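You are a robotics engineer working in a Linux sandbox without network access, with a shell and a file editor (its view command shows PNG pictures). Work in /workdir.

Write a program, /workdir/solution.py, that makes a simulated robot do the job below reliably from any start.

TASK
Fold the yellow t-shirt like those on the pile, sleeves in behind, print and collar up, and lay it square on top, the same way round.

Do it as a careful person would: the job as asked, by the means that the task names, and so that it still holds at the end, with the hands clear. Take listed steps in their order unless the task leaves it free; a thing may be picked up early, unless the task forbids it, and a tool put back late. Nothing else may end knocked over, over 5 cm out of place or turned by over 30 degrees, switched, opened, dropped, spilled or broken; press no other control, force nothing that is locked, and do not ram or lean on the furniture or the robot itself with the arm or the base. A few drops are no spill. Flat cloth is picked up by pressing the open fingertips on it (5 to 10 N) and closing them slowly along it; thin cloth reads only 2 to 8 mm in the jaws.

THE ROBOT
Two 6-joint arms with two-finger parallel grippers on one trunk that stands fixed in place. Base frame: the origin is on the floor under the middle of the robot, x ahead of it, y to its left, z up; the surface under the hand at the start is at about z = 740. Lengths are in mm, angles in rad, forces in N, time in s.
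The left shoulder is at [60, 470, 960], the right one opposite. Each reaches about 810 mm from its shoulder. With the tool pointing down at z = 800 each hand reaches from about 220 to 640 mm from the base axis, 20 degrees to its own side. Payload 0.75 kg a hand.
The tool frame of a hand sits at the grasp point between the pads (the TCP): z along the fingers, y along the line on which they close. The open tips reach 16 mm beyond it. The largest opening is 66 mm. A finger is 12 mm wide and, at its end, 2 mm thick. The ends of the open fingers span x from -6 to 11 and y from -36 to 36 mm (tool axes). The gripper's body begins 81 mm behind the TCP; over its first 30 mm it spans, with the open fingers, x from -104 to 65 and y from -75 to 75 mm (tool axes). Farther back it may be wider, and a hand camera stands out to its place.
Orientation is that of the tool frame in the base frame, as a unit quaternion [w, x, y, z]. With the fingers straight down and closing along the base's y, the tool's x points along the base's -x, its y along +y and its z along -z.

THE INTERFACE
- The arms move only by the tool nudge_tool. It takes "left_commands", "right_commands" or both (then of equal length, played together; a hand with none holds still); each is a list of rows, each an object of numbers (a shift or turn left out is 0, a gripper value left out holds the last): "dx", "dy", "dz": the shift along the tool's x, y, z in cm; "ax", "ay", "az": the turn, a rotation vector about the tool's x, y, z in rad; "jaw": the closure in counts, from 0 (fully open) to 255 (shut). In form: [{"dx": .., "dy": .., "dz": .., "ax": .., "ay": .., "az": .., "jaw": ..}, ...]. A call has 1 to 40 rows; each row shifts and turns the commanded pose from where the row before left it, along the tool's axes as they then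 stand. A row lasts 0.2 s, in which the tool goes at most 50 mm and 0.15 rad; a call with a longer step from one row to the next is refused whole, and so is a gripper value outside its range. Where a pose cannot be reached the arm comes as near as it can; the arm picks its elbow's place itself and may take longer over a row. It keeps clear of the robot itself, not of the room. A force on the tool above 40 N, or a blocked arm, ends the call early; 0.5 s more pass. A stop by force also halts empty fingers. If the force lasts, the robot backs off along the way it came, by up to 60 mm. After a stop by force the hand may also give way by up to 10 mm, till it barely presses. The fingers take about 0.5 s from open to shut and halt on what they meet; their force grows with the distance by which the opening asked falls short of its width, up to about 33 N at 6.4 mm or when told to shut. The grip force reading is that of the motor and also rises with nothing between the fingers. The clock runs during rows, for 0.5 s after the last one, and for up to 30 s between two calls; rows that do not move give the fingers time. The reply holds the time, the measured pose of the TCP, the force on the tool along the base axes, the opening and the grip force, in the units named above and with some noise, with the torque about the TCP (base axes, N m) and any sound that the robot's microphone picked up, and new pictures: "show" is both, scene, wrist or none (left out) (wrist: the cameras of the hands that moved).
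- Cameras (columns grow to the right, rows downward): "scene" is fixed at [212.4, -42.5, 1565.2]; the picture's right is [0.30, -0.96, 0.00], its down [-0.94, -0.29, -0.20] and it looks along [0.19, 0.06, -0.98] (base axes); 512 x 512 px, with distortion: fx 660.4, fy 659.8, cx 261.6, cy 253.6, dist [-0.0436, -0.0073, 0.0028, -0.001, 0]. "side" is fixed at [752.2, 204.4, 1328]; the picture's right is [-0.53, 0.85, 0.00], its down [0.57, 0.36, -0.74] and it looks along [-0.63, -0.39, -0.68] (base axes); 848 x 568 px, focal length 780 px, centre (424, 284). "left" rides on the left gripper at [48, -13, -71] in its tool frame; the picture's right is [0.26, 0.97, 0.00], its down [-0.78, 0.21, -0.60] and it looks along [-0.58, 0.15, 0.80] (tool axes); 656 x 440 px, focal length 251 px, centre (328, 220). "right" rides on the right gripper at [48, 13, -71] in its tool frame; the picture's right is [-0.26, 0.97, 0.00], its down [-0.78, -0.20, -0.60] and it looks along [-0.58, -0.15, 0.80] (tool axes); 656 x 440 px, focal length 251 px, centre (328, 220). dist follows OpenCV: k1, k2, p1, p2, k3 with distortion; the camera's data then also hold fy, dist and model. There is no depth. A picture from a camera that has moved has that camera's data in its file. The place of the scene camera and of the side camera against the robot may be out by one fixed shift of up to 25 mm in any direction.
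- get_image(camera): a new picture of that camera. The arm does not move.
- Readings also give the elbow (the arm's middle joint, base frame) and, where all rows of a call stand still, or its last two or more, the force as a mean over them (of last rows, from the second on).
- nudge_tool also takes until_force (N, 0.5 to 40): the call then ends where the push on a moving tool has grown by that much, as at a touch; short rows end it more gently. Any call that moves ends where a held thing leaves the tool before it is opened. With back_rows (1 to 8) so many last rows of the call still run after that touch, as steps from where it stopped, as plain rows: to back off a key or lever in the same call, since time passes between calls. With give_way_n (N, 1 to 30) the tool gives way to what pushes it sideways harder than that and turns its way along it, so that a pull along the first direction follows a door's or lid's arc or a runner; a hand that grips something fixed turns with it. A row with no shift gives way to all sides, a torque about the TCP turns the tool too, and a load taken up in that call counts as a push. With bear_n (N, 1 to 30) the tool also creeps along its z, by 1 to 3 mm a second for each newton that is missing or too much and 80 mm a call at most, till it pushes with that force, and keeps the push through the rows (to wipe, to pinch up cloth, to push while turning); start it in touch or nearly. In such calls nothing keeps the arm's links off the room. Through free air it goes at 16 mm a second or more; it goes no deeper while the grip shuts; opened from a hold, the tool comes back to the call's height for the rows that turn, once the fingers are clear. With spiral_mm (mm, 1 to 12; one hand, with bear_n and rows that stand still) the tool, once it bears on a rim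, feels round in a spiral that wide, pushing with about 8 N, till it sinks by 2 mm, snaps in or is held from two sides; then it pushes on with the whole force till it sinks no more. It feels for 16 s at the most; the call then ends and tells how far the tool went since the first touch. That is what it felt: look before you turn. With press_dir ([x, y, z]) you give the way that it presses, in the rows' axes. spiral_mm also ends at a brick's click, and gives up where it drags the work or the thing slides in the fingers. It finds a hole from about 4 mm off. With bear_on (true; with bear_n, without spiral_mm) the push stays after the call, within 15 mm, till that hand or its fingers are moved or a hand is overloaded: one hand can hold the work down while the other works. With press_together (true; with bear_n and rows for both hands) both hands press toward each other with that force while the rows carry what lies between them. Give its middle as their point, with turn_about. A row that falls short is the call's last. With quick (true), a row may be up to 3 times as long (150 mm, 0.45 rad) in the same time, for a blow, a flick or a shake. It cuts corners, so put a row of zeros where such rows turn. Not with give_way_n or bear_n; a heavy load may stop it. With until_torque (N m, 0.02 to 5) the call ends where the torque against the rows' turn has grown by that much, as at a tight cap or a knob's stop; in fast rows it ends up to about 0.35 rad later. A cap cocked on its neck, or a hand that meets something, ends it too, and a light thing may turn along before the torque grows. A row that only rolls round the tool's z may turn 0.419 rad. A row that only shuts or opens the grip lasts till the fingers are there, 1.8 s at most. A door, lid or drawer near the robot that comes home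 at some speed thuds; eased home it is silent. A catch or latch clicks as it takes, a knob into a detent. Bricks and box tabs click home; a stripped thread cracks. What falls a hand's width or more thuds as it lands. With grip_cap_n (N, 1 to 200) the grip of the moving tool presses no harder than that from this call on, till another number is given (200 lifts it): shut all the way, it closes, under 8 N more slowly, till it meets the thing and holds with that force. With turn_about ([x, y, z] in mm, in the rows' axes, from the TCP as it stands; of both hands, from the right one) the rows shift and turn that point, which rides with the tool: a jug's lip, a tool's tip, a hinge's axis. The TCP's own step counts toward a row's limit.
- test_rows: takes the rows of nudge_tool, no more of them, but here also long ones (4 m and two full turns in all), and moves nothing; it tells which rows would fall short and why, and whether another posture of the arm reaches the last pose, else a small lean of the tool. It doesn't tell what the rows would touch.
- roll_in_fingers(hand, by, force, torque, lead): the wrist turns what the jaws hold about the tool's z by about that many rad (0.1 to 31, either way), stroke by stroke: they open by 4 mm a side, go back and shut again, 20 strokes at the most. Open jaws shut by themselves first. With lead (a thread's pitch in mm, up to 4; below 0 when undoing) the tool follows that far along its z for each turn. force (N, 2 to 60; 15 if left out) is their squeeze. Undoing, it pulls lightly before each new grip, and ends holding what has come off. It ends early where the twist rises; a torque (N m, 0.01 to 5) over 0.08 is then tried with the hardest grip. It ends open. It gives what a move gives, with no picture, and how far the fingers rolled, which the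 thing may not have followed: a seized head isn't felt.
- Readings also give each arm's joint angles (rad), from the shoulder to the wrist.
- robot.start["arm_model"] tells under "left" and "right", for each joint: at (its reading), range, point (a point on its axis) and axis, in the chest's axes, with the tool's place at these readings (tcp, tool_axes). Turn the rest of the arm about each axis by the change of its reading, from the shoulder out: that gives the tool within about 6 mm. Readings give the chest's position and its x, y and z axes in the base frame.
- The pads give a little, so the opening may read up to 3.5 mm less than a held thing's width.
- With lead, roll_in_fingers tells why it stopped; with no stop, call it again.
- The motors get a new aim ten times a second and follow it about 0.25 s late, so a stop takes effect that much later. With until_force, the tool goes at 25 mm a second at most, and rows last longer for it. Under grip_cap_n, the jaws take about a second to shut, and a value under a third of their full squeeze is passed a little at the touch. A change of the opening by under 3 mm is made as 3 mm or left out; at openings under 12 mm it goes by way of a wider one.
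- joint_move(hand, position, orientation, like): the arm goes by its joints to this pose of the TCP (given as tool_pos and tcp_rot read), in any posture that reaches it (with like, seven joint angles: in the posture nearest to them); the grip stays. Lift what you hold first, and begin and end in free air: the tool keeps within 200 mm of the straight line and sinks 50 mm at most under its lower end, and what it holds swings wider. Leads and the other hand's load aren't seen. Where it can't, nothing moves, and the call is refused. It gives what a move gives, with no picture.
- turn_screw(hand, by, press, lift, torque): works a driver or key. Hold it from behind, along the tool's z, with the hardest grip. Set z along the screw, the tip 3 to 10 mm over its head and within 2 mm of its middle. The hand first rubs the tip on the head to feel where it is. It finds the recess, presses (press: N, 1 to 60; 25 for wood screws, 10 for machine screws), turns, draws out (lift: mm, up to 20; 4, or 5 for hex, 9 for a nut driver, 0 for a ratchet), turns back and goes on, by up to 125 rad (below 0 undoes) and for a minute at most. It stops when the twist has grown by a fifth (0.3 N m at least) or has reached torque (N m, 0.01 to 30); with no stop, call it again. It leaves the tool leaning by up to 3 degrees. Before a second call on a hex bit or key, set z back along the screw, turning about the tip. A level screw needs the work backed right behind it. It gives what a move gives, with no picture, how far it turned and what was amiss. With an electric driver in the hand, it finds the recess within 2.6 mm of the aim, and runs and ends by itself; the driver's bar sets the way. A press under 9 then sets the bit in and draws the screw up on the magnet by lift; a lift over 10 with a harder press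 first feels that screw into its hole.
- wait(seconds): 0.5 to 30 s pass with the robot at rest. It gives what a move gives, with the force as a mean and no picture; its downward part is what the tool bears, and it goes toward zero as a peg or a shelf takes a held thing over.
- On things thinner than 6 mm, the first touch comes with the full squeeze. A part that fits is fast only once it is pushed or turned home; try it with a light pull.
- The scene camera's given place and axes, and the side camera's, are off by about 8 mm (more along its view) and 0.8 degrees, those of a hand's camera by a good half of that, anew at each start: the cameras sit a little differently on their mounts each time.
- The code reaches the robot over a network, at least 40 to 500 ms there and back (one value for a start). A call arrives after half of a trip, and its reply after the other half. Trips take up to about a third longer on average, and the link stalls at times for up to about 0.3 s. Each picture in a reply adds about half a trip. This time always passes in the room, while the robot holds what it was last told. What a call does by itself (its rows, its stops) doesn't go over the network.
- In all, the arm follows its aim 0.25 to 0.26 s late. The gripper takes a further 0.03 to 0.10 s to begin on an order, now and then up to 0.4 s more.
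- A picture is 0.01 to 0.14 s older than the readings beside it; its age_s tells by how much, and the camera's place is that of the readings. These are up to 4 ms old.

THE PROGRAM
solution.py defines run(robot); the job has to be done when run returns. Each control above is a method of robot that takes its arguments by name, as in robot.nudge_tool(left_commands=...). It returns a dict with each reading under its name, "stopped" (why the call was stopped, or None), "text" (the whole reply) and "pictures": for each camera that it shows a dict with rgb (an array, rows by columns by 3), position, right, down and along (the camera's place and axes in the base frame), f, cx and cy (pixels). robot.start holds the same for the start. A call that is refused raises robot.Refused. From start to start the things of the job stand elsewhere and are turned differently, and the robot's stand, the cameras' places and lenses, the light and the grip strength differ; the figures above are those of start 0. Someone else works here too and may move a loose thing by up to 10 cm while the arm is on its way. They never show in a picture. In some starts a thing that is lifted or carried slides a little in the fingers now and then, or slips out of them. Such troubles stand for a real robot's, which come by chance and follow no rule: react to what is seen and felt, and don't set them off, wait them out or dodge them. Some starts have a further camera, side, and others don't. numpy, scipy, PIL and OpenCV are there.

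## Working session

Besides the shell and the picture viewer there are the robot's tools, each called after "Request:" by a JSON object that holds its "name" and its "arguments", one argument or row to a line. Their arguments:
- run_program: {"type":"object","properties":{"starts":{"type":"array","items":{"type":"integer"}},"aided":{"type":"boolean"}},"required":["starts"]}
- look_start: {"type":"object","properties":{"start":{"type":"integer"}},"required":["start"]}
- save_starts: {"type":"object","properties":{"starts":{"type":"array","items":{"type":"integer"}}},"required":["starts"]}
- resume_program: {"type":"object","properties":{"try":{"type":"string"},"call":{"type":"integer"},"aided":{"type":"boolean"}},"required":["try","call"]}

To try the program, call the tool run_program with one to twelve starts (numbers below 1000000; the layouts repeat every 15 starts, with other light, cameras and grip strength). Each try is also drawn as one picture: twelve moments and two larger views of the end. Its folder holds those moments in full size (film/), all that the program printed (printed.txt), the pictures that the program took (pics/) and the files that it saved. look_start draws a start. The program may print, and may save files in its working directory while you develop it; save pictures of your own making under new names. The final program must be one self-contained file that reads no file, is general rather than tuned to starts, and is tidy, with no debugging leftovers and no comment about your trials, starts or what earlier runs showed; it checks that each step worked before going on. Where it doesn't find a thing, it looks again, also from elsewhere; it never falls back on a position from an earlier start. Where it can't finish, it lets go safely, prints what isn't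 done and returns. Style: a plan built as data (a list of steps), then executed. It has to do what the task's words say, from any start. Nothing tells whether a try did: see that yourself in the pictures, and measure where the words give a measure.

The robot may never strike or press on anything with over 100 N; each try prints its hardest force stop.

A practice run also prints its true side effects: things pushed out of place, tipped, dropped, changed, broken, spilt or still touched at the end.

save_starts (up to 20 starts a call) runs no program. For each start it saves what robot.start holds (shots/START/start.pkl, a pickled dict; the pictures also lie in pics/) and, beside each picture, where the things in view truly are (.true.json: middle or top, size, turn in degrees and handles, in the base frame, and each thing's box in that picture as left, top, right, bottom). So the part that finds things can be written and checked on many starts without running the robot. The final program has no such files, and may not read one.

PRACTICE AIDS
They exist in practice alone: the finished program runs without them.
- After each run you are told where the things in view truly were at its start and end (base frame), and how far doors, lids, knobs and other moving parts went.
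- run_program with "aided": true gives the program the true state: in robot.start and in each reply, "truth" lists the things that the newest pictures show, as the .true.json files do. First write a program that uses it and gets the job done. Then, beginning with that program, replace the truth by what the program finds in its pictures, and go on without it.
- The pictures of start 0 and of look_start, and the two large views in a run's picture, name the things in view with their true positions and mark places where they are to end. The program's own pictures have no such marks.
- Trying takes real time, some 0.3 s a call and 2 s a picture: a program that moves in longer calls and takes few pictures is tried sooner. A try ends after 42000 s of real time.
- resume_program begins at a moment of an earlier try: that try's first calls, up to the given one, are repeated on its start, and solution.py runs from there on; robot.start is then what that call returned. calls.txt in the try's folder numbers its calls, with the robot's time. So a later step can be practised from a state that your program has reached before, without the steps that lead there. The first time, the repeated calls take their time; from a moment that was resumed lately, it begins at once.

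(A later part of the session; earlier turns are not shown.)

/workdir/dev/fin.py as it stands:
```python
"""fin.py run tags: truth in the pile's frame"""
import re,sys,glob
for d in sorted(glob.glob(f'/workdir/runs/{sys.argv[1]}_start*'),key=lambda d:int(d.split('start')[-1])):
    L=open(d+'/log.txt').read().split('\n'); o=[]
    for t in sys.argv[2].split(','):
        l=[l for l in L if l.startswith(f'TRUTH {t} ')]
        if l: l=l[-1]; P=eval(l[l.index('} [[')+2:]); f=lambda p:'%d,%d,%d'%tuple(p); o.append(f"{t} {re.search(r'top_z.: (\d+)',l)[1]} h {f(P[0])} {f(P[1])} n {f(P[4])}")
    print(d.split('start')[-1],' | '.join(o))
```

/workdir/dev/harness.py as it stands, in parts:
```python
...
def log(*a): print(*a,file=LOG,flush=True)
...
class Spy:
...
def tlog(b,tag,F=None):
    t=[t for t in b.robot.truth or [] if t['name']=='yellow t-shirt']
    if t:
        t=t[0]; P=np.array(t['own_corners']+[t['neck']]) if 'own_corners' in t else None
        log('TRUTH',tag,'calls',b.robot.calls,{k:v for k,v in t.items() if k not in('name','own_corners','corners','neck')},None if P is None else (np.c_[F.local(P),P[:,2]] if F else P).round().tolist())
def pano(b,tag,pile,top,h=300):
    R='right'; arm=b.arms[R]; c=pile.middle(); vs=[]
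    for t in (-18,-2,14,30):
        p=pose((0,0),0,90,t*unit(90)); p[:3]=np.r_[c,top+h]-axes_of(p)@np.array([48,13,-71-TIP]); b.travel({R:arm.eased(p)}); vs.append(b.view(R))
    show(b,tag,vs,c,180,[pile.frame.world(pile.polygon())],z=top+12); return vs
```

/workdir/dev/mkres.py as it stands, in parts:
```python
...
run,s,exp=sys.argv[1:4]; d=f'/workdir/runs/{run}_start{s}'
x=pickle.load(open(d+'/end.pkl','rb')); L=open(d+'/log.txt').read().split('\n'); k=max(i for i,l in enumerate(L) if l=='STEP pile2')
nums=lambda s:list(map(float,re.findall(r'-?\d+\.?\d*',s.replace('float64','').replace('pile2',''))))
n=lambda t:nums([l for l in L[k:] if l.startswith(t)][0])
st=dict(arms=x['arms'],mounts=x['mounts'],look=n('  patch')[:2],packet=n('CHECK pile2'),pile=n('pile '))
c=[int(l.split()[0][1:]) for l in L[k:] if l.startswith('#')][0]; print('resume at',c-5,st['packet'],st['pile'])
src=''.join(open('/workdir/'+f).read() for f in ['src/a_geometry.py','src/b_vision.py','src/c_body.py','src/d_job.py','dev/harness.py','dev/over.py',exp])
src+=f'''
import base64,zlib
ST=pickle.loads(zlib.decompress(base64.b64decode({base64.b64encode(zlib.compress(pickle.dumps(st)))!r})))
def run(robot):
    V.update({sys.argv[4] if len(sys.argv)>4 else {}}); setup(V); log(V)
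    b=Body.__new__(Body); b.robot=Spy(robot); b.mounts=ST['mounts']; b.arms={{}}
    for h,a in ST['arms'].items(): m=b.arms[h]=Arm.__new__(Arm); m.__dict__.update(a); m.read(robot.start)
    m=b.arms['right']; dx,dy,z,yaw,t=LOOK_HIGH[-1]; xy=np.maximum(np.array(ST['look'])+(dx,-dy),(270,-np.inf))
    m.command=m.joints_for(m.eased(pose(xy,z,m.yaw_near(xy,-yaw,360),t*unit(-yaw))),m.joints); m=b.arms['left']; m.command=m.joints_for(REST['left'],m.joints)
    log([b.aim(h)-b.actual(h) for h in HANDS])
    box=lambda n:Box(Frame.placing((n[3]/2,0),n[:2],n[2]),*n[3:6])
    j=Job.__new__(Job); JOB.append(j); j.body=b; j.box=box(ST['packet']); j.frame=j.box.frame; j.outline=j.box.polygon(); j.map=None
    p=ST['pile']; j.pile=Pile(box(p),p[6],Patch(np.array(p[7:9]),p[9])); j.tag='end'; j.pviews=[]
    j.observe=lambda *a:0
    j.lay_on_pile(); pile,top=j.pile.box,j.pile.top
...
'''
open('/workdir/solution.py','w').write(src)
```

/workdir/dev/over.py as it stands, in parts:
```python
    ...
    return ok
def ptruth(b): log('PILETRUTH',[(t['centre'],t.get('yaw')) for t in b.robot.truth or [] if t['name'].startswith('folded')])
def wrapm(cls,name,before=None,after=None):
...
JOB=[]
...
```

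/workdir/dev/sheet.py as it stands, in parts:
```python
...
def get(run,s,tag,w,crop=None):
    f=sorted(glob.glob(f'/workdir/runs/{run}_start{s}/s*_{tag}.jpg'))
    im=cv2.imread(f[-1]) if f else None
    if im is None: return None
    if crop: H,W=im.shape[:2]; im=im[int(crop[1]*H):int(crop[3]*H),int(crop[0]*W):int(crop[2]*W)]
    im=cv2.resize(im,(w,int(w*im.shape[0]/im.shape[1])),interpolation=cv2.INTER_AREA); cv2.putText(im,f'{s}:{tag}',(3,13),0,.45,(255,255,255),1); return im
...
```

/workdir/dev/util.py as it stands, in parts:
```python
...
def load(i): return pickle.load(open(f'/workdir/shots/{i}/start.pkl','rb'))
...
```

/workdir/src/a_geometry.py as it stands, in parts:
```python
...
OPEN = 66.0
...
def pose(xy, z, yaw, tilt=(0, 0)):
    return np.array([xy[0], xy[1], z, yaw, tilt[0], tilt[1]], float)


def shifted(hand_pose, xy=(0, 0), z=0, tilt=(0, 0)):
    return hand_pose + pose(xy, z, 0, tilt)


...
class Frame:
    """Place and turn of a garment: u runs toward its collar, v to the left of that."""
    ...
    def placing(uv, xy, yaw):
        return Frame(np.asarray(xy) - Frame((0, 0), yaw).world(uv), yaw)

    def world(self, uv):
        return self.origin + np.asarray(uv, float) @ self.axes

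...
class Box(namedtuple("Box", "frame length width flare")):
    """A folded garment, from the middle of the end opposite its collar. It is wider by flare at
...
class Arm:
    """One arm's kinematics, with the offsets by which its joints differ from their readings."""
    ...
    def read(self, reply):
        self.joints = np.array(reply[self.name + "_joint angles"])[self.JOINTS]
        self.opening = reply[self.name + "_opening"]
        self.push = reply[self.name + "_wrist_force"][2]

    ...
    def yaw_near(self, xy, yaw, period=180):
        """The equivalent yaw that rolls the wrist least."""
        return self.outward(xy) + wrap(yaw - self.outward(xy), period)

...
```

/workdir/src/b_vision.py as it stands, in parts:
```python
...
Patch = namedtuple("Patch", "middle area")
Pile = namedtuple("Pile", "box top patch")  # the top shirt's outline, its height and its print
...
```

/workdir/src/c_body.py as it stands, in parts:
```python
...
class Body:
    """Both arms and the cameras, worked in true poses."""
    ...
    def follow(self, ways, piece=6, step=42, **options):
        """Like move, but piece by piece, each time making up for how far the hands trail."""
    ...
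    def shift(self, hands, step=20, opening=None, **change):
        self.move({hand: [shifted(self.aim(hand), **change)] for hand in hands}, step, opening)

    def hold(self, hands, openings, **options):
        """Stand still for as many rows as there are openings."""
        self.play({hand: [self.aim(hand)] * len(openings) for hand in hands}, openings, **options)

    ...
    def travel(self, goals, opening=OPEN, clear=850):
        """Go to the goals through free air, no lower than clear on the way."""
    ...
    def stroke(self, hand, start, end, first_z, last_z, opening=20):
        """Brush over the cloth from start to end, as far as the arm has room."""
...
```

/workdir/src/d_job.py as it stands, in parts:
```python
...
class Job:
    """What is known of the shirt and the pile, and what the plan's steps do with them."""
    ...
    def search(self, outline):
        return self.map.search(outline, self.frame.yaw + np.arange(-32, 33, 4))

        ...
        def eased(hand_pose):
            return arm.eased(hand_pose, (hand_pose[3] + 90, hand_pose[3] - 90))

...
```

View /workdir/tmp/m2.png

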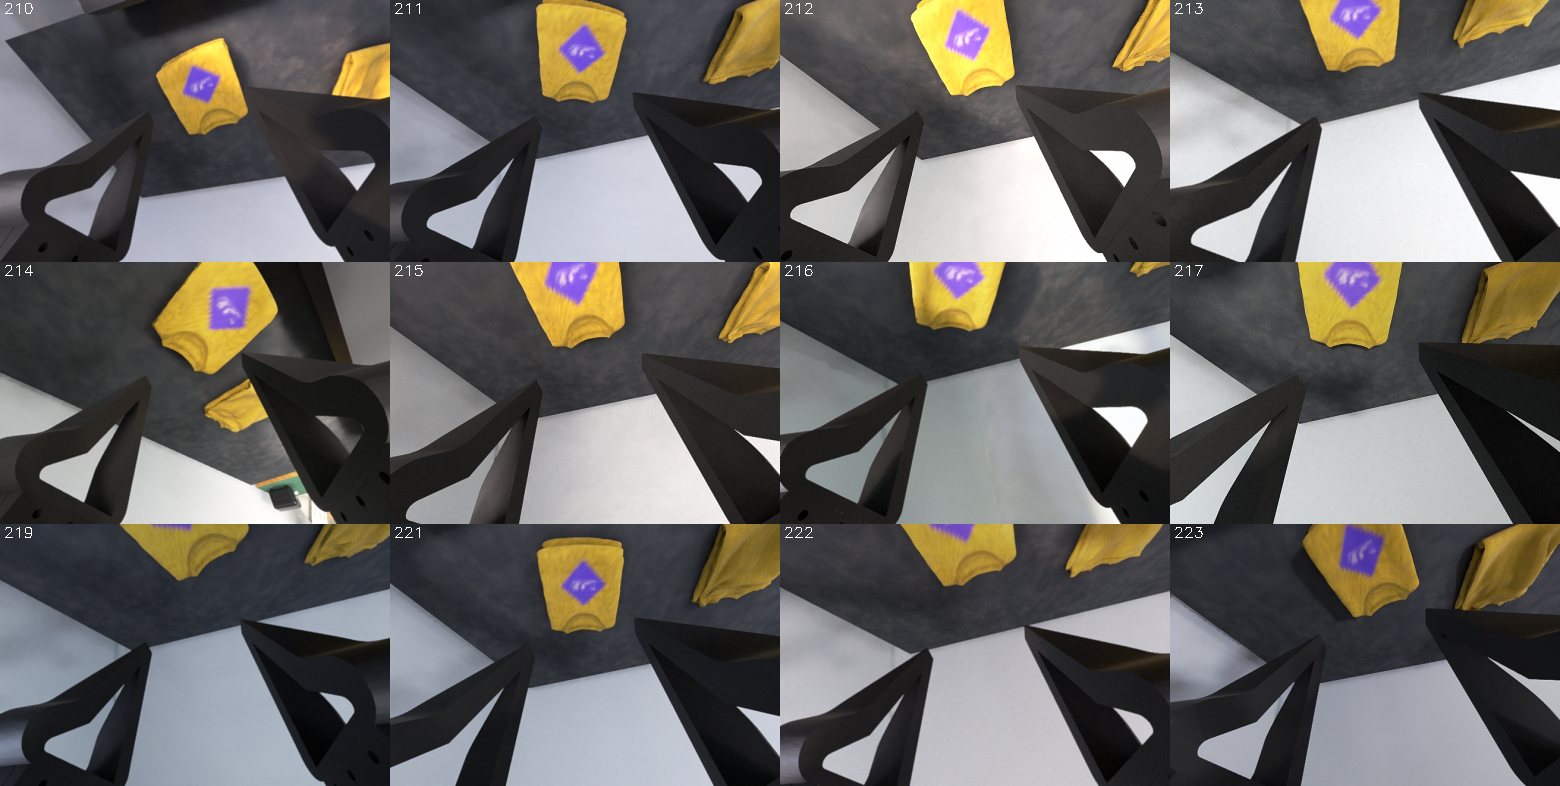

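View /workdir/tmp/m.png

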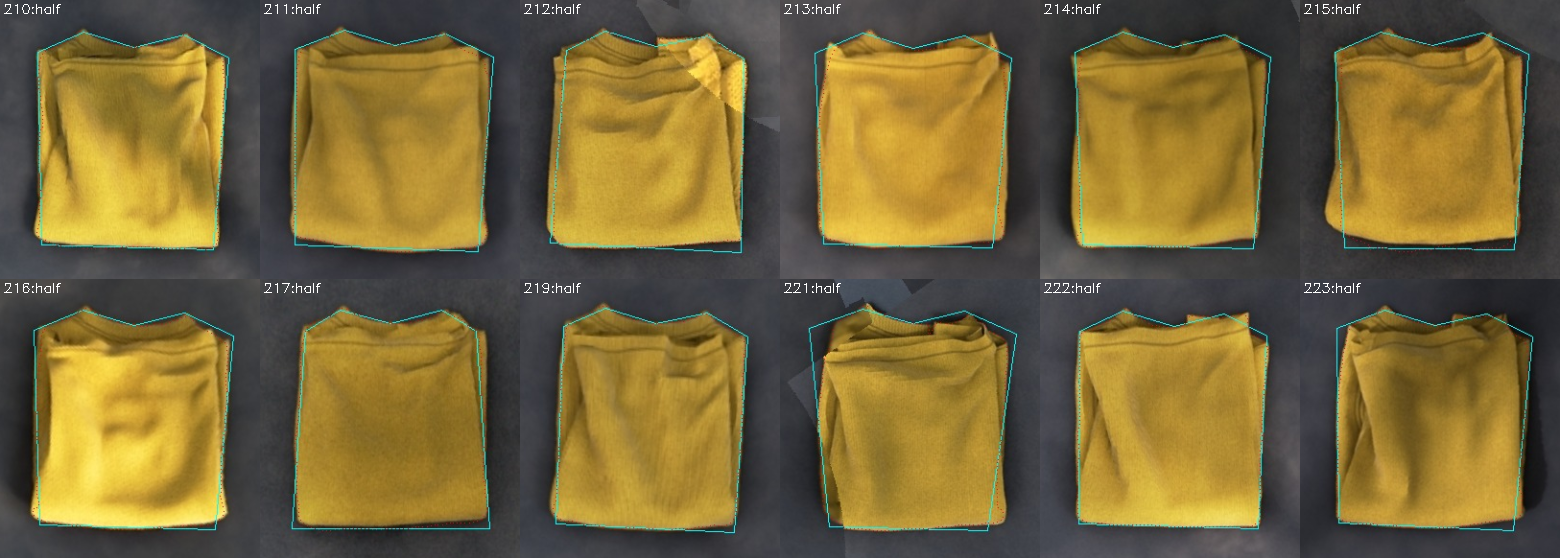

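```bash
cd /workdir; sed -n '257,262p' runs/027_start216/calls.txt | cut -c1-150; tail -2 runs/027_start216/calls.txt | cut -c1-150; ls runs/027_start216/pics | grep png | tr '\n' ' ' | tail -c 900; echo; for s in 216 221 217 223 215; do grep -E "^TRUTH end " runs/027_start$s/log.txt | cut -c1-24; done
```

```text
257 335.1 s nudge_tool
258 335.9 s nudge_tool
259 335.9 s get_image
260 337.2 s nudge_tool
261 338.0 s nudge_tool
262 339.4 s nudge_tool
359 494.2 s nudge_tool
360 499.4 s nudge_tool
ng 183_scene.png 184_side.png 186_left.png 187_right.png 189_left.png 190_right.png 192_right.png 193_left.png 194_scene.png 212_left.png 213_right.png 214_scene.png 215_side.png 217_left.png 218_right.png 220_left.png 221_right.png 223_left.png 224_right.png 225_scene.png 241_left.png 242_right.png 243_scene.png 244_side.png 246_left.png 247_right.png 249_left.png 250_right.png 253_right.png 256_right.png 258_right.png 260_right.png 262_right.png 265_right.png 267_right.png 270_right.png 271_scene.png 287_right.png 300_right.png 302_right.png 304_right.png 306_right.png 308_right.png 311_right.png 313_right.png 315_right.png 317_right.png 319_right.png 321_right.png 341_right.png 343_right.png 345_right.png 347_right.png 349_right.png 351_right.png 354_right.png 356_right.png 358_right.png 360_right.png 362_right.png 381_right.png 383_right.png 385_right.png 387_right.png 390_right.png 
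TRUTH end calls 291 {'ce
TRUTH end calls 288 {'ce
TRUTH end calls 288 {'ce
TRUTH end calls 291 {'ce
TRUTH end calls 287 {'ce
```

```bash
cd /workdir; cat > dev/air.py <<'E'
"""air.py run: the picture taken while the shirt hangs"""
import sys,glob,re,cv2,numpy as np
rows=[]
for d in sorted(glob.glob(f'/workdir/runs/{sys.argv[1]}_start*'),key=lambda d:int(d.split('start')[-1])):
    L=open(d+'/log.txt').read(); L=L[L.rindex('STEP end'):L.rindex('TRUTH F2')]; ns=[int(x) for x in re.findall(r'^#(\d+)',L,re.M)]
    gap=[a+1 for a,b in zip(ns,ns[1:]) if b-a==2][0]
    calls=[int(l.split()[0]) for l in open(d+'/calls.txt') if 'get_image' in l]; pics=sorted(glob.glob(d+'/pics/*.png'))
    f=pics[len(pics)-len(calls)+calls.index(gap)]
    im=cv2.resize(cv2.imread(f),(390,262),interpolation=cv2.INTER_AREA); cv2.putText(im,d.split('start')[-1],(3,13),0,.5,(255,255,255),1); rows.append(im)
while len(rows)%4: rows.append(rows[0]*0)
cv2.imwrite('/workdir/tmp/m2.png',np.vstack([np.hstack(rows[k:k+4]) for k in range(0,len(rows),4)]))
E
python3 dev/air.py 027
cat > dev/mks.py <<'E'
"""mks.py run 'starts' exp.py 'settings' -> solution.py that goes on after the lay step's check"""
import sys,re,pickle,base64,zlib
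run,starts,exp=sys.argv[1:4]; ST=[]
for s in starts.split():
    d=f'/workdir/runs/{run}_start{s}'; x=pickle.load(open(d+'/end.pkl','rb')); L=open(d+'/log.txt').read().split('\n'); k=max(i for i,l in enumerate(L) if l=='STEP pile2')
    nums=lambda s:list(map(float,re.findall(r'-?\d+\.?\d*',s.replace('float64','').replace('pile2',''))))
    ST.append(dict(arms=x['arms'],mounts=x['mounts'],pile=nums([l for l in L[k:] if l.startswith('pile ')][0]))); print(s,'resume at',x['calls'])
src=''.join(open('/workdir/'+f).read() for f in ['src/a_geometry.py','src/b_vision.py','src/c_body.py','src/d_job.py','dev/harness.py','dev/over.py',exp])
src+=f'''
import base64,zlib
STS=pickle.loads(zlib.decompress(base64.b64decode({base64.b64encode(zlib.compress(pickle.dumps(ST)))!r})))
def run(robot):
    V.update({sys.argv[4] if len(sys.argv)>4 else {}}); log(V)
    ST=min(STS,key=lambda s:np.abs(s['arms']['right']['joints']-np.array(robot.start['right_joint angles'])[Arm.JOINTS]).sum())
    b=Body.__new__(Body); b.robot=Spy(robot); b.mounts=ST['mounts']; b.arms={{}}
    for h,a in ST['arms'].items(): m=b.arms[h]=Arm.__new__(Arm); m.__dict__.update(a); m.read(robot.start)
    box=lambda n:Box(Frame.placing((n[3]/2,0),n[:2],n[2]),*n[3:6])
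    j=Job.__new__(Job); JOB.append(j); j.body=b; j.map=None
    p=ST['pile']; j.pile=Pile(box(p),p[6],Patch(np.array(p[7:9]),p[9])); j.tag='neat'; j.pviews=[]
    go(j)
'''
open('/workdir/solution.py','w').write(src)
E
cat > dev/x3.py <<'E'
def go(j):
    b=j.body; box,top,_=j.pile; W=box.frame.world
    for group in V['groups']:
        for a,c,z0,z1,*op in group:
            for side in (1,-1):
                b.stroke('right',W((a[0],a[1]*side)),W((c[0],c[1]*side)),top+z0,top+z1,*op)
                if not a[1] and not c[1]: break
        pano(b,'end',box,top); tlog(b,'end',box.frame)
E
cat > dev/seq.py <<'E'
"""seq.py dirs -> all 'end' pictures of each in a row, and the truth"""
import sys,glob,re,cv2,numpy as np
rows=[]; W=240
for p in sys.argv[1:]:
  for d in sorted(glob.glob(f'/workdir/runs/{p}*')):
    ims=[cv2.resize(cv2.imread(f)[25:-25,25:-25],(W,W),interpolation=cv2.INTER_AREA) for f in sorted(glob.glob(d+'/s*_end.jpg'))]
    for i,im in enumerate(ims): cv2.putText(im,d.split('/')[-1].replace('start','')+f':{i}',(3,13),0,.45,(255,255,255),1)
    rows+=ims; o=[]
    for l in open(d+'/log.txt'):
        if l.startswith('TRUTH end '): P=eval(l[l.index('} [[')+2:]); f=lambda p:'%d,%d,%d'%tuple(p); o.append(f"{re.search(r'top_z.: (\d+)',l)[1]} h {f(P[0])} {f(P[1])} n {f(P[4])}")
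    print(d.split('/')[-1],' | '.join(o))
while len(rows)%6: rows.append(rows[0]*0)
cv2.imwrite('/workdir/tmp/m.png',np.vstack([np.hstack(rows[k:k+6]) for k in range(0,len(rows),6)]))
E
python3 dev/mks.py 027 "216 221 217 223 215" dev/x3.py "dict(groups=[[((95,-25),(15,100),52,44)],[((105,0),(195,80),38,26)],[((55,-5),(15,95),38,30)]])"
```

```text
216 resume at 291
221 resume at 288
217 resume at 288
223 resume at 291
215 resume at 287
```

View /workdir/tmp/m2.png

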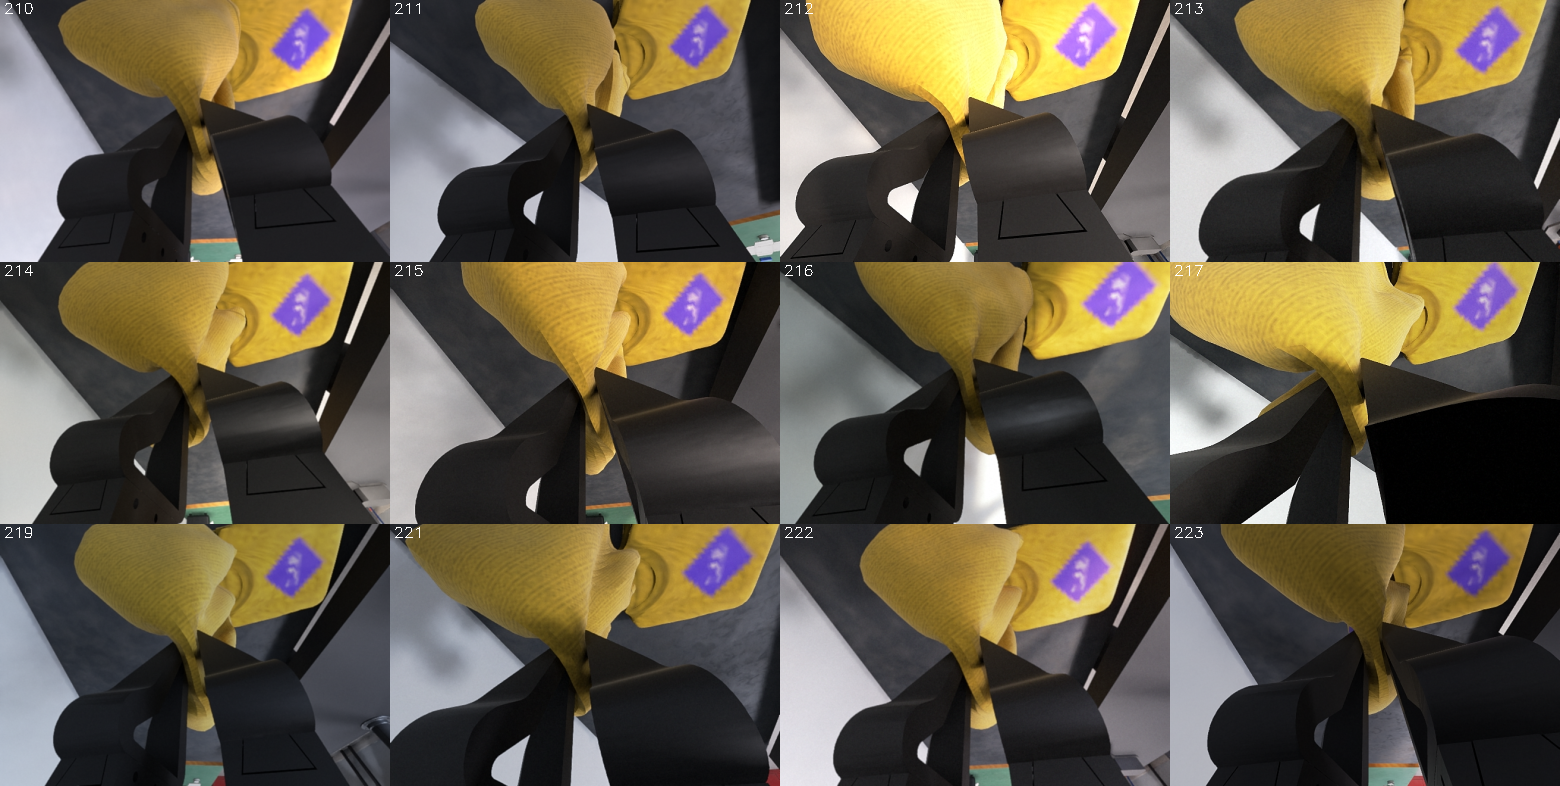

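Request:
{"name": "resume_program", "arguments": {
  "try": "027_start221",
  "call": 288,
  "aided": true
}}

```text
start 221: the program ran to its end; ended at 521 s after 72 calls; force stops 0; side effects: none; picture: runs/028_start221/film.png
truly, at the start (base frame, mm): yellow t-shirt middle [459.0, 93.0, 742.0], its own corners (two of the hem, then the upper outer ends) [[229.0, -75.0, 742.0], [227.0, 258.0, 742.0], [572.0, 346.0, 743.0], [576.0, -159.0, 743.0]], the middle of its top edge [662.0, 94.0, 742.0], 100% lying open; folded yellow t-shirt middle [421.0, -396.0, 792.0], turned -105.0 degrees; folded yellow t-shirt middle [430.0, -405.0, 771.0], turned -103.0 degrees; folded yellow t-shirt middle [425.0, -396.0, 750.0], turned -106.0 degrees
truly, at the end (base frame, mm): yellow t-shirt middle [468.0, -439.0, 814.0], its own corners (two of the hem, then the upper outer ends) [[550.0, -380.0, 797.0], [523.0, -514.0, 779.0], [486.0, -418.0, 822.0], [456.0, -489.0, 811.0]], the middle of its top edge [547.0, -403.0, 768.0], 22% lying open; folded yellow t-shirt middle [421.0, -396.0, 792.0], turned -105.0 degrees; folded yellow t-shirt middle [430.0, -405.0, 771.0], turned -103.0 degrees; folded yellow t-shirt middle [425.0, -397.0, 750.0], turned -106.0 degrees
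```

Request:
{"name": "resume_program", "arguments": {
  "try": "027_start216",
  "call": 291,
  "aided": true
}}

```text
start 216: the program ran to its end; ended at 500 s after 72 calls; force stops 0; side effects: none; picture: runs/029_start216/film.png
truly, at the start (base frame, mm): yellow t-shirt middle [427.0, -68.0, 742.0], its own corners (two of the hem, then the upper outer ends) [[196.0, -235.0, 742.0], [195.0, 98.0, 742.0], [542.0, 184.0, 743.0], [542.0, -320.0, 743.0]], the middle of its top edge [630.0, -68.0, 742.0], 100% lying open; folded yellow t-shirt middle [437.0, -528.0, 792.0], turned -115.0 degrees; folded yellow t-shirt middle [443.0, -531.0, 771.0], turned -114.0 degrees; folded yellow t-shirt middle [440.0, -522.0, 750.0], turned -117.0 degrees
truly, at the end (base frame, mm): yellow t-shirt middle [464.0, -555.0, 815.0], its own corners (two of the hem, then the upper outer ends) [[539.0, -517.0, 808.0], [499.0, -642.0, 784.0], [510.0, -515.0, 824.0], [470.0, -589.0, 808.0]], the middle of its top edge [565.0, -546.0, 762.0], 24% lying open; folded yellow t-shirt middle [437.0, -528.0, 792.0], turned -115.0 degrees; folded yellow t-shirt middle [443.0, -531.0, 771.0], turned -114.0 degrees; folded yellow t-shirt middle [440.0, -522.0, 750.0], turned -117.0 degrees
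```

```bash
cd /workdir; python3 dev/seq.py 028 029
```

```text
028_start221 850 h 207,32,809 188,-80,812 n 199,-5,804 | 874 h 225,38,797 228,-99,779 n 227,15,768 | 874 h 225,38,797 228,-99,779 n 227,15,768
029_start216 846 h 196,35,808 202,-66,811 n 214,-22,828 | 877 h 203,55,808 220,-75,784 n 239,40,762 | 870 h 203,55,808 220,-75,784 n 239,40,762
```

View /workdir/tmp/m.png

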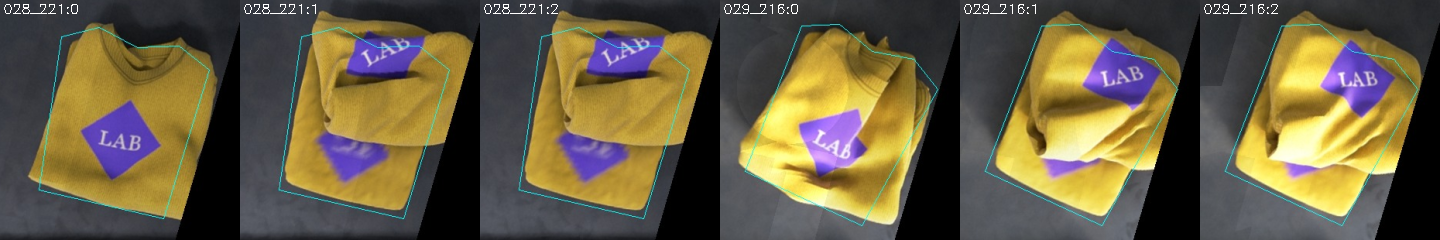

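```bash
cd /workdir; cat > dev/x3.py <<'E'
def spread(j,uv,way,op,z,force=None):
    b=j.body; arm=b.arms['right']; box,top,_=j.pile; xy=box.frame.world(uv)
    p=arm.eased(pose(xy,top+z,arm.yaw_near(xy,box.frame.yaw+way+90)))
    b.travel({'right':shifted(p,z=60)},op,clear=top+90)
    b.follow({'right':[shifted(p,z=h) for h in (34,19,6,0,0)]},piece=3,step=14)
    b.hold(['right'],list(np.linspace(op,OPEN,6)[1:])+[OPEN]); b.shift(['right'],z=60)
def go(j):
    b=j.body; box,top,_=j.pile; W=box.frame.world
    for group in V['groups']:
        for g in group:
            if not isinstance(g[1],tuple): spread(j,*g); continue
            a,c,z0,z1,*op=g
            for side in (1,-1):
                b.stroke('right',W((a[0],a[1]*side)),W((c[0],c[1]*side)),top+z0,top+z1,*op)
                if not a[1] and not c[1]: break
        pano(b,'end',box,top); tlog(b,'end',box.frame)
E
python3 dev/mks.py 027 "216 221 217 223 215" dev/x3.py "dict(groups=[[((160,0),90,20,20)],[((160,-25),90,20,20),((160,25),90,20,20)],[((110,-25),90,20,22),((110,25),90,20,22)],[((50,0),0,20,22)]])" >/dev/null
```

```text
(no output)
```

Request:
{"name": "resume_program", "arguments": {
  "try": "027_start216",
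  "call": 291,
  "aided": true
}}

```text
start 216: the program ran to its end; ended at 502 s after 68 calls; force stops 0; side effects: none; picture: runs/030_start216/film.png
truly, at the start (base frame, mm): yellow t-shirt middle [427.0, -68.0, 742.0], its own corners (two of the hem, then the upper outer ends) [[196.0, -235.0, 742.0], [195.0, 98.0, 742.0], [542.0, 184.0, 743.0], [542.0, -320.0, 743.0]], the middle of its top edge [630.0, -68.0, 742.0], 100% lying open; folded yellow t-shirt middle [437.0, -528.0, 792.0], turned -115.0 degrees; folded yellow t-shirt middle [443.0, -531.0, 771.0], turned -114.0 degrees; folded yellow t-shirt middle [440.0, -522.0, 750.0], turned -117.0 degrees
truly, at the end (base frame, mm): yellow t-shirt middle [428.0, -522.0, 815.0], its own corners (two of the hem, then the upper outer ends) [[531.0, -525.0, 808.0], [485.0, -631.0, 811.0], [476.0, -506.0, 828.0], [428.0, -562.0, 808.0]], the middle of its top edge [524.0, -574.0, 821.0], 29% lying open; folded yellow t-shirt middle [437.0, -528.0, 792.0], turned -115.0 degrees; folded yellow t-shirt middle [443.0, -531.0, 771.0], turned -114.0 degrees; folded yellow t-shirt middle [440.0, -522.0, 750.0], turned -117.0 degrees
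```

```bash
cd /workdir; python3 dev/seq.py 030; grep hold runs/030*/log.txt | cut -c1-140
```

```text
030_start216 843 h 200,34,808 202,-67,811 n 215,-25,825 | 844 h 200,41,808 201,-71,810 n 213,-7,826 | 839 h 198,43,808 201,-71,810 n 213,-3,822 | 838 h 199,44,808 202,-71,811 n 214,-3,821
#5 t=396 w=9080 go>spread>hold r [ 479.7 -546.8  816.4  -24.9    1.1    0.4] e[9.5 9.2 6.7] Fz3.2 o65.2
#19 t=425 w=9260 go>spread>hold r [ 466.  -570.6  816.   -25.1    0.8    0.7] e[5.9 7.6 6.6] Fz-0.1 o65.9
#25 t=434 w=9349 go>spread>hold r [ 488.9 -525.9  816.1  -25.1    1.     0.8] e[7.6 7.5 5.5] Fz1.6 o65.9
#39 t=462 w=9491 go>spread>hold r [ 420.1 -551.9  816.1  -24.9    0.7    0.5] e[4.2 5.3 2. ] Fz1.9 o65.5
#45 t=471 w=9589 go>spread>hold r [ 442.2 -504.8  816.   -25.1    1.     0.5] e[6.5 6.6 4. ] Fz-0.4 o65.9
#59 t=492 w=9663 go>spread>hold r [ 375.7 -503.4  816.1   65.6    0.7    0.5] e[4.2 3.9 2.3] Fz2.5 o65.9
```

View /workdir/tmp/m.png

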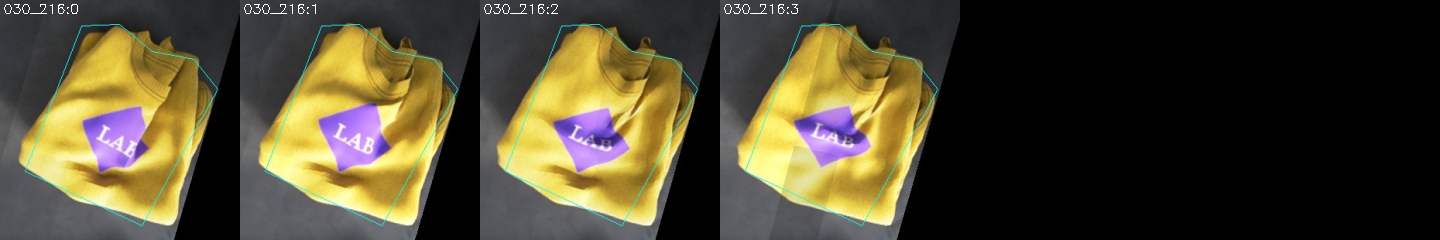

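```bash
cd /workdir; python3 dev/fin.py 027 foldB,back,half | sed 's/ n [0-9,-]*//g'; for s in 210 211 212 213 214 215 216 217 219 221 222 223; do echo $s $(awk '/STEP half/,/STEP pile2/' runs/027_start$s/log.txt | grep -E "grab>pinch" | tail -1 | sed 's/.*pinch//; s/e\[[^]]*\]//g') ; done; python3 dev/sheet.py 027 back 12 130
```

```text
210 foldB 765 h 14,-17,759 13,14,757 | back 767 h 9,-12,757 26,16,757 | half 784 h 199,-9,744 198,21,743
211 foldB 766 h 10,-13,753 10,19,757 | back 764 h 8,-21,751 16,14,757 | half 777 h 190,-26,745 189,15,743
212 foldB 768 h 4,-17,756 13,24,760 | back 770 h -2,-24,757 17,19,760 | half 783 h 207,-8,745 173,91,754
213 foldB 769 h 12,-16,758 15,31,752 | back 770 h 8,-24,758 20,26,752 | half 781 h 205,-33,747 188,25,746
214 foldB 767 h 4,-17,754 12,28,756 | back 767 h 1,-22,755 17,21,756 | half 780 h 205,-10,745 180,77,752
215 foldB 770 h 7,-19,755 13,21,758 | back 768 h 7,-22,754 23,18,758 | half 784 h 207,-12,746 170,79,752
216 foldB 766 h 9,-16,757 18,27,758 | back 766 h 1,-20,758 20,26,758 | half 784 h 188,-18,744 179,57,755
217 foldB 766 h 4,-19,756 12,26,756 | back 765 h 5,-25,756 14,22,756 | half 776 h 203,-16,744 193,36,746
219 foldB 769 h 4,-13,760 4,24,757 | back 769 h 4,-25,760 10,14,757 | half 786 h 186,-14,746 189,10,748
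221 foldB 764 h 4,-17,756 15,32,757 | back 765 h -10,-28,753 11,24,759 | half 783 h 207,-26,745 180,59,751
222 foldB 767 h 7,-20,756 15,21,759 | back 765 h 4,-20,757 26,15,753 | half 783 h 215,-24,745 198,43,750
223 foldB 767 h 11,-19,756 13,20,757 | back 767 h 9,-24,757 19,19,757 | half 784 h 215,-13,748 184,60,746
210 l [301.9 65.5 747.8 -94. 7. -25.2] Fz8.5 o2.8 | r [293.9 -58.8 746.9 86.7 9.8 24.4] Fz8.7 o4.5
211 l [299.3 71.4 747.3 -92. 7.8 -25.4] Fz9.0 o5.5 | r [292.7 -56.4 745.6 87.3 9.8 24.6] Fz9.4 o2.3
212 l [289.5 69.1 746.2 -90.1 8.2 -24.9] Fz9.4 o1.9 | r [291. -55.8 747.5 90.4 8.6 25. ] Fz8.8 o2.9
213 l [294.9 75.6 746.3 -90.2 8.5 -24.4] Fz7.4 o2.6 | r [291.4 -53.6 746.9 87.1 9.7 24.9] Fz8.8 o3.0
214 l [296.3 67.9 745.5 -89. 9. -25. ] Fz8.9 o3.3 | r [295.3 -51.8 746.7 89.7 9.7 25.1] Fz7.7 o3.3
215 l [294.5 75.9 746.6 -92.3 7.2 -25.4] Fz8.6 o3.2 | r [290.6 -50.5 746.2 87.5 10. 25. ] Fz9.1 o3.2
216 l [293.9 81. 745.5 -92.7 7.6 -24.7] Fz9.2 o1.8 | r [286.8 -51.2 746.9 88.6 9.1 24.8] Fz9.0 o2.9
217 l [295.5 69.2 747.6 -89.3 8.9 -24.8] Fz8.1 o4.2 | r [293.5 -56.8 747.1 90.2 8.6 24.9] Fz9.1 o4.2
219 l [303.3 76.8 745.5 -92.2 7.9 -24.7] Fz8.4 o4.2 | r [291.1 -50.3 745.2 86.4 10. 24.5] Fz8.0 o4.5
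221 l [295.9 77.1 744.8 -89.6 9. -24.7] Fz9.0 o4.0 | r [293.1 -61.7 746.4 89.5 8.9 24.5] Fz9.9 o5.1
222 l [295.6 63.1 747.1 -93.5 7.4 -25.4] Fz8.3 o3.1 | r [291.9 -52. 745.3 87.4 9.9 24.8] Fz8.1 o3.6
223 l [293.7 76.8 746.1 -92.5 7.8 -25.2] Fz10.3 o2.5 | r [290.6 -55.3 746.5 87.7 9.8 24.4] Fz7.7 o3.6
```

View /workdir/tmp/m.png

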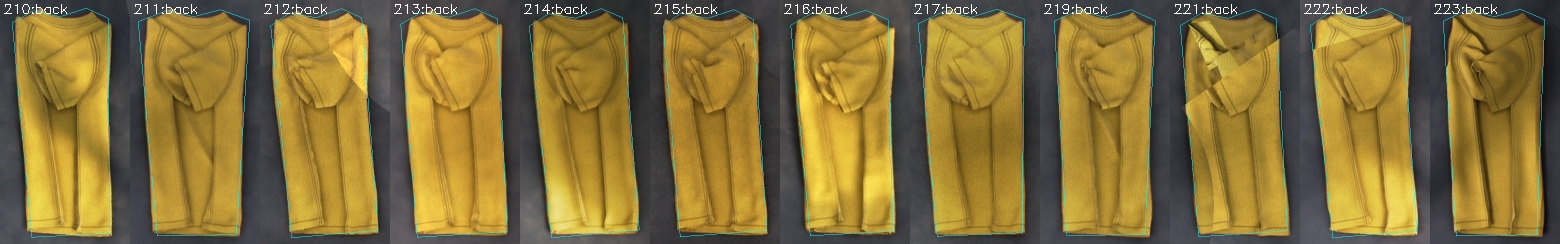

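```bash
cd /workdir; cat > dev/off.py <<'E'
"""off.py run tag: the shirt's true middle in the true frame of the pile's top shirt; the seen pile against the true one"""
import re,sys,glob,numpy as np
nums=lambda s:list(map(float,re.findall(r'-?\d+\.?\d*',s.replace('float64','').replace('pile2',''))))
for d in sorted(glob.glob(f'/workdir/runs/{sys.argv[1]}_start*'),key=lambda d:int(d.split('start')[-1])):
    L=open(d+'/log.txt').read().split('\n'); P=[eval(l[10:]) for l in L if l.startswith('PILETRUTH')]; P=[p for p in P if p and p[0][0][2]>785]
    c,yaw=np.array(P[-1][0][0][:2]),P[-1][0][1]+90; A=np.array([[np.cos(np.radians(yaw)),np.sin(np.radians(yaw))],[-np.sin(np.radians(yaw)),np.cos(np.radians(yaw))]])
    seen=nums([l for l in L if l.startswith('pile ')][-1]); o=f"moved {np.linalg.norm(c-P[0][0][0][:2]):.0f} seen {(A@(seen[:2]-c)).round()} {seen[2]-yaw:+.0f}"
    for t in sys.argv[2].split(','):
        l=[l for l in L if l.startswith(f'TRUTH {t} ')]
        if l: o+=f" | {t} {(A@(np.array(eval(re.search(r'centre.: (.*?])',l[-1])[1])[:2])-c)).round()}"
    l=[l for l in L if l.startswith('TRUTH half ')][-1]; m=nums([l for l in L if l.startswith('CHECK half')][-1])
    print(d.split('start')[-1],o,'| table',(np.array(eval(re.search(r'centre.: (.*?])',l)[1])[:2])-m[:2]).round(),'L',m[3])
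E
python3 dev/off.py 027 end,end2; python3 -c "
import json;print(json.load(open('start0/pics/000_scene.true.json')))" 2>/dev/null | cut -c1-900 || ls start0/pics
```

```text
210 moved 7 seen [-6. -7.] +3 | end [-12. -15.] | end2 [-14. -16.] | table [-12.   2.] L 222.8
211 moved 0 seen [2. 7.] +1 | end [-16.   2.] | end2 [-17.   2.] | table [-20.  -4.] L 225.4
212 moved 0 seen [-1.  0.] +1 | end [-7.  0.] | end2 [-8.  1.] | table [-18.  -0.] L 223.7
213 moved 0 seen [2. 6.] +3 | end [-17. -10.] | table [-18.  -3.] L 220.4
214 moved 0 seen [2. 1.] +2 | end [-13. -13.] | end2 [-14. -13.] | table [-15.   2.] L 222.6
215 moved 0 seen [-3.  1.] +1 | end [-9. -2.] | end2 [-16. -11.] | table [-12.  -1.] L 225.6
216 moved 0 seen [-4. -2.] +0 | end [-10.  -2.] | end2 [-50. -16.] | table [-20.   2.] L 224.8
217 moved 0 seen [-0.  3.] +1 | end [ -9. -11.] | end2 [-12. -10.] | table [-16.  -2.] L 227.7
219 moved 0 seen [9. 2.] +1 | end [-17.  -2.] | end2 [-18.  -2.] | table [-21.  -6.] L 227.3
221 moved 0 seen [8. 7.] +2 | end [-5. -5.] | end2 [-46.  -8.] | table [-23.  -1.] L 228.0
222 moved 0 seen [1. 2.] +2 | end [-16.  -8.] | end2 [-17.  -8.] | table [-13.   0.] L 222.8
223 moved 0 seen [-7. -3.] -0 | end [-12.  -6.] | end2 [-13.  -3.] | table [-13.   4.] L 224.3
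```

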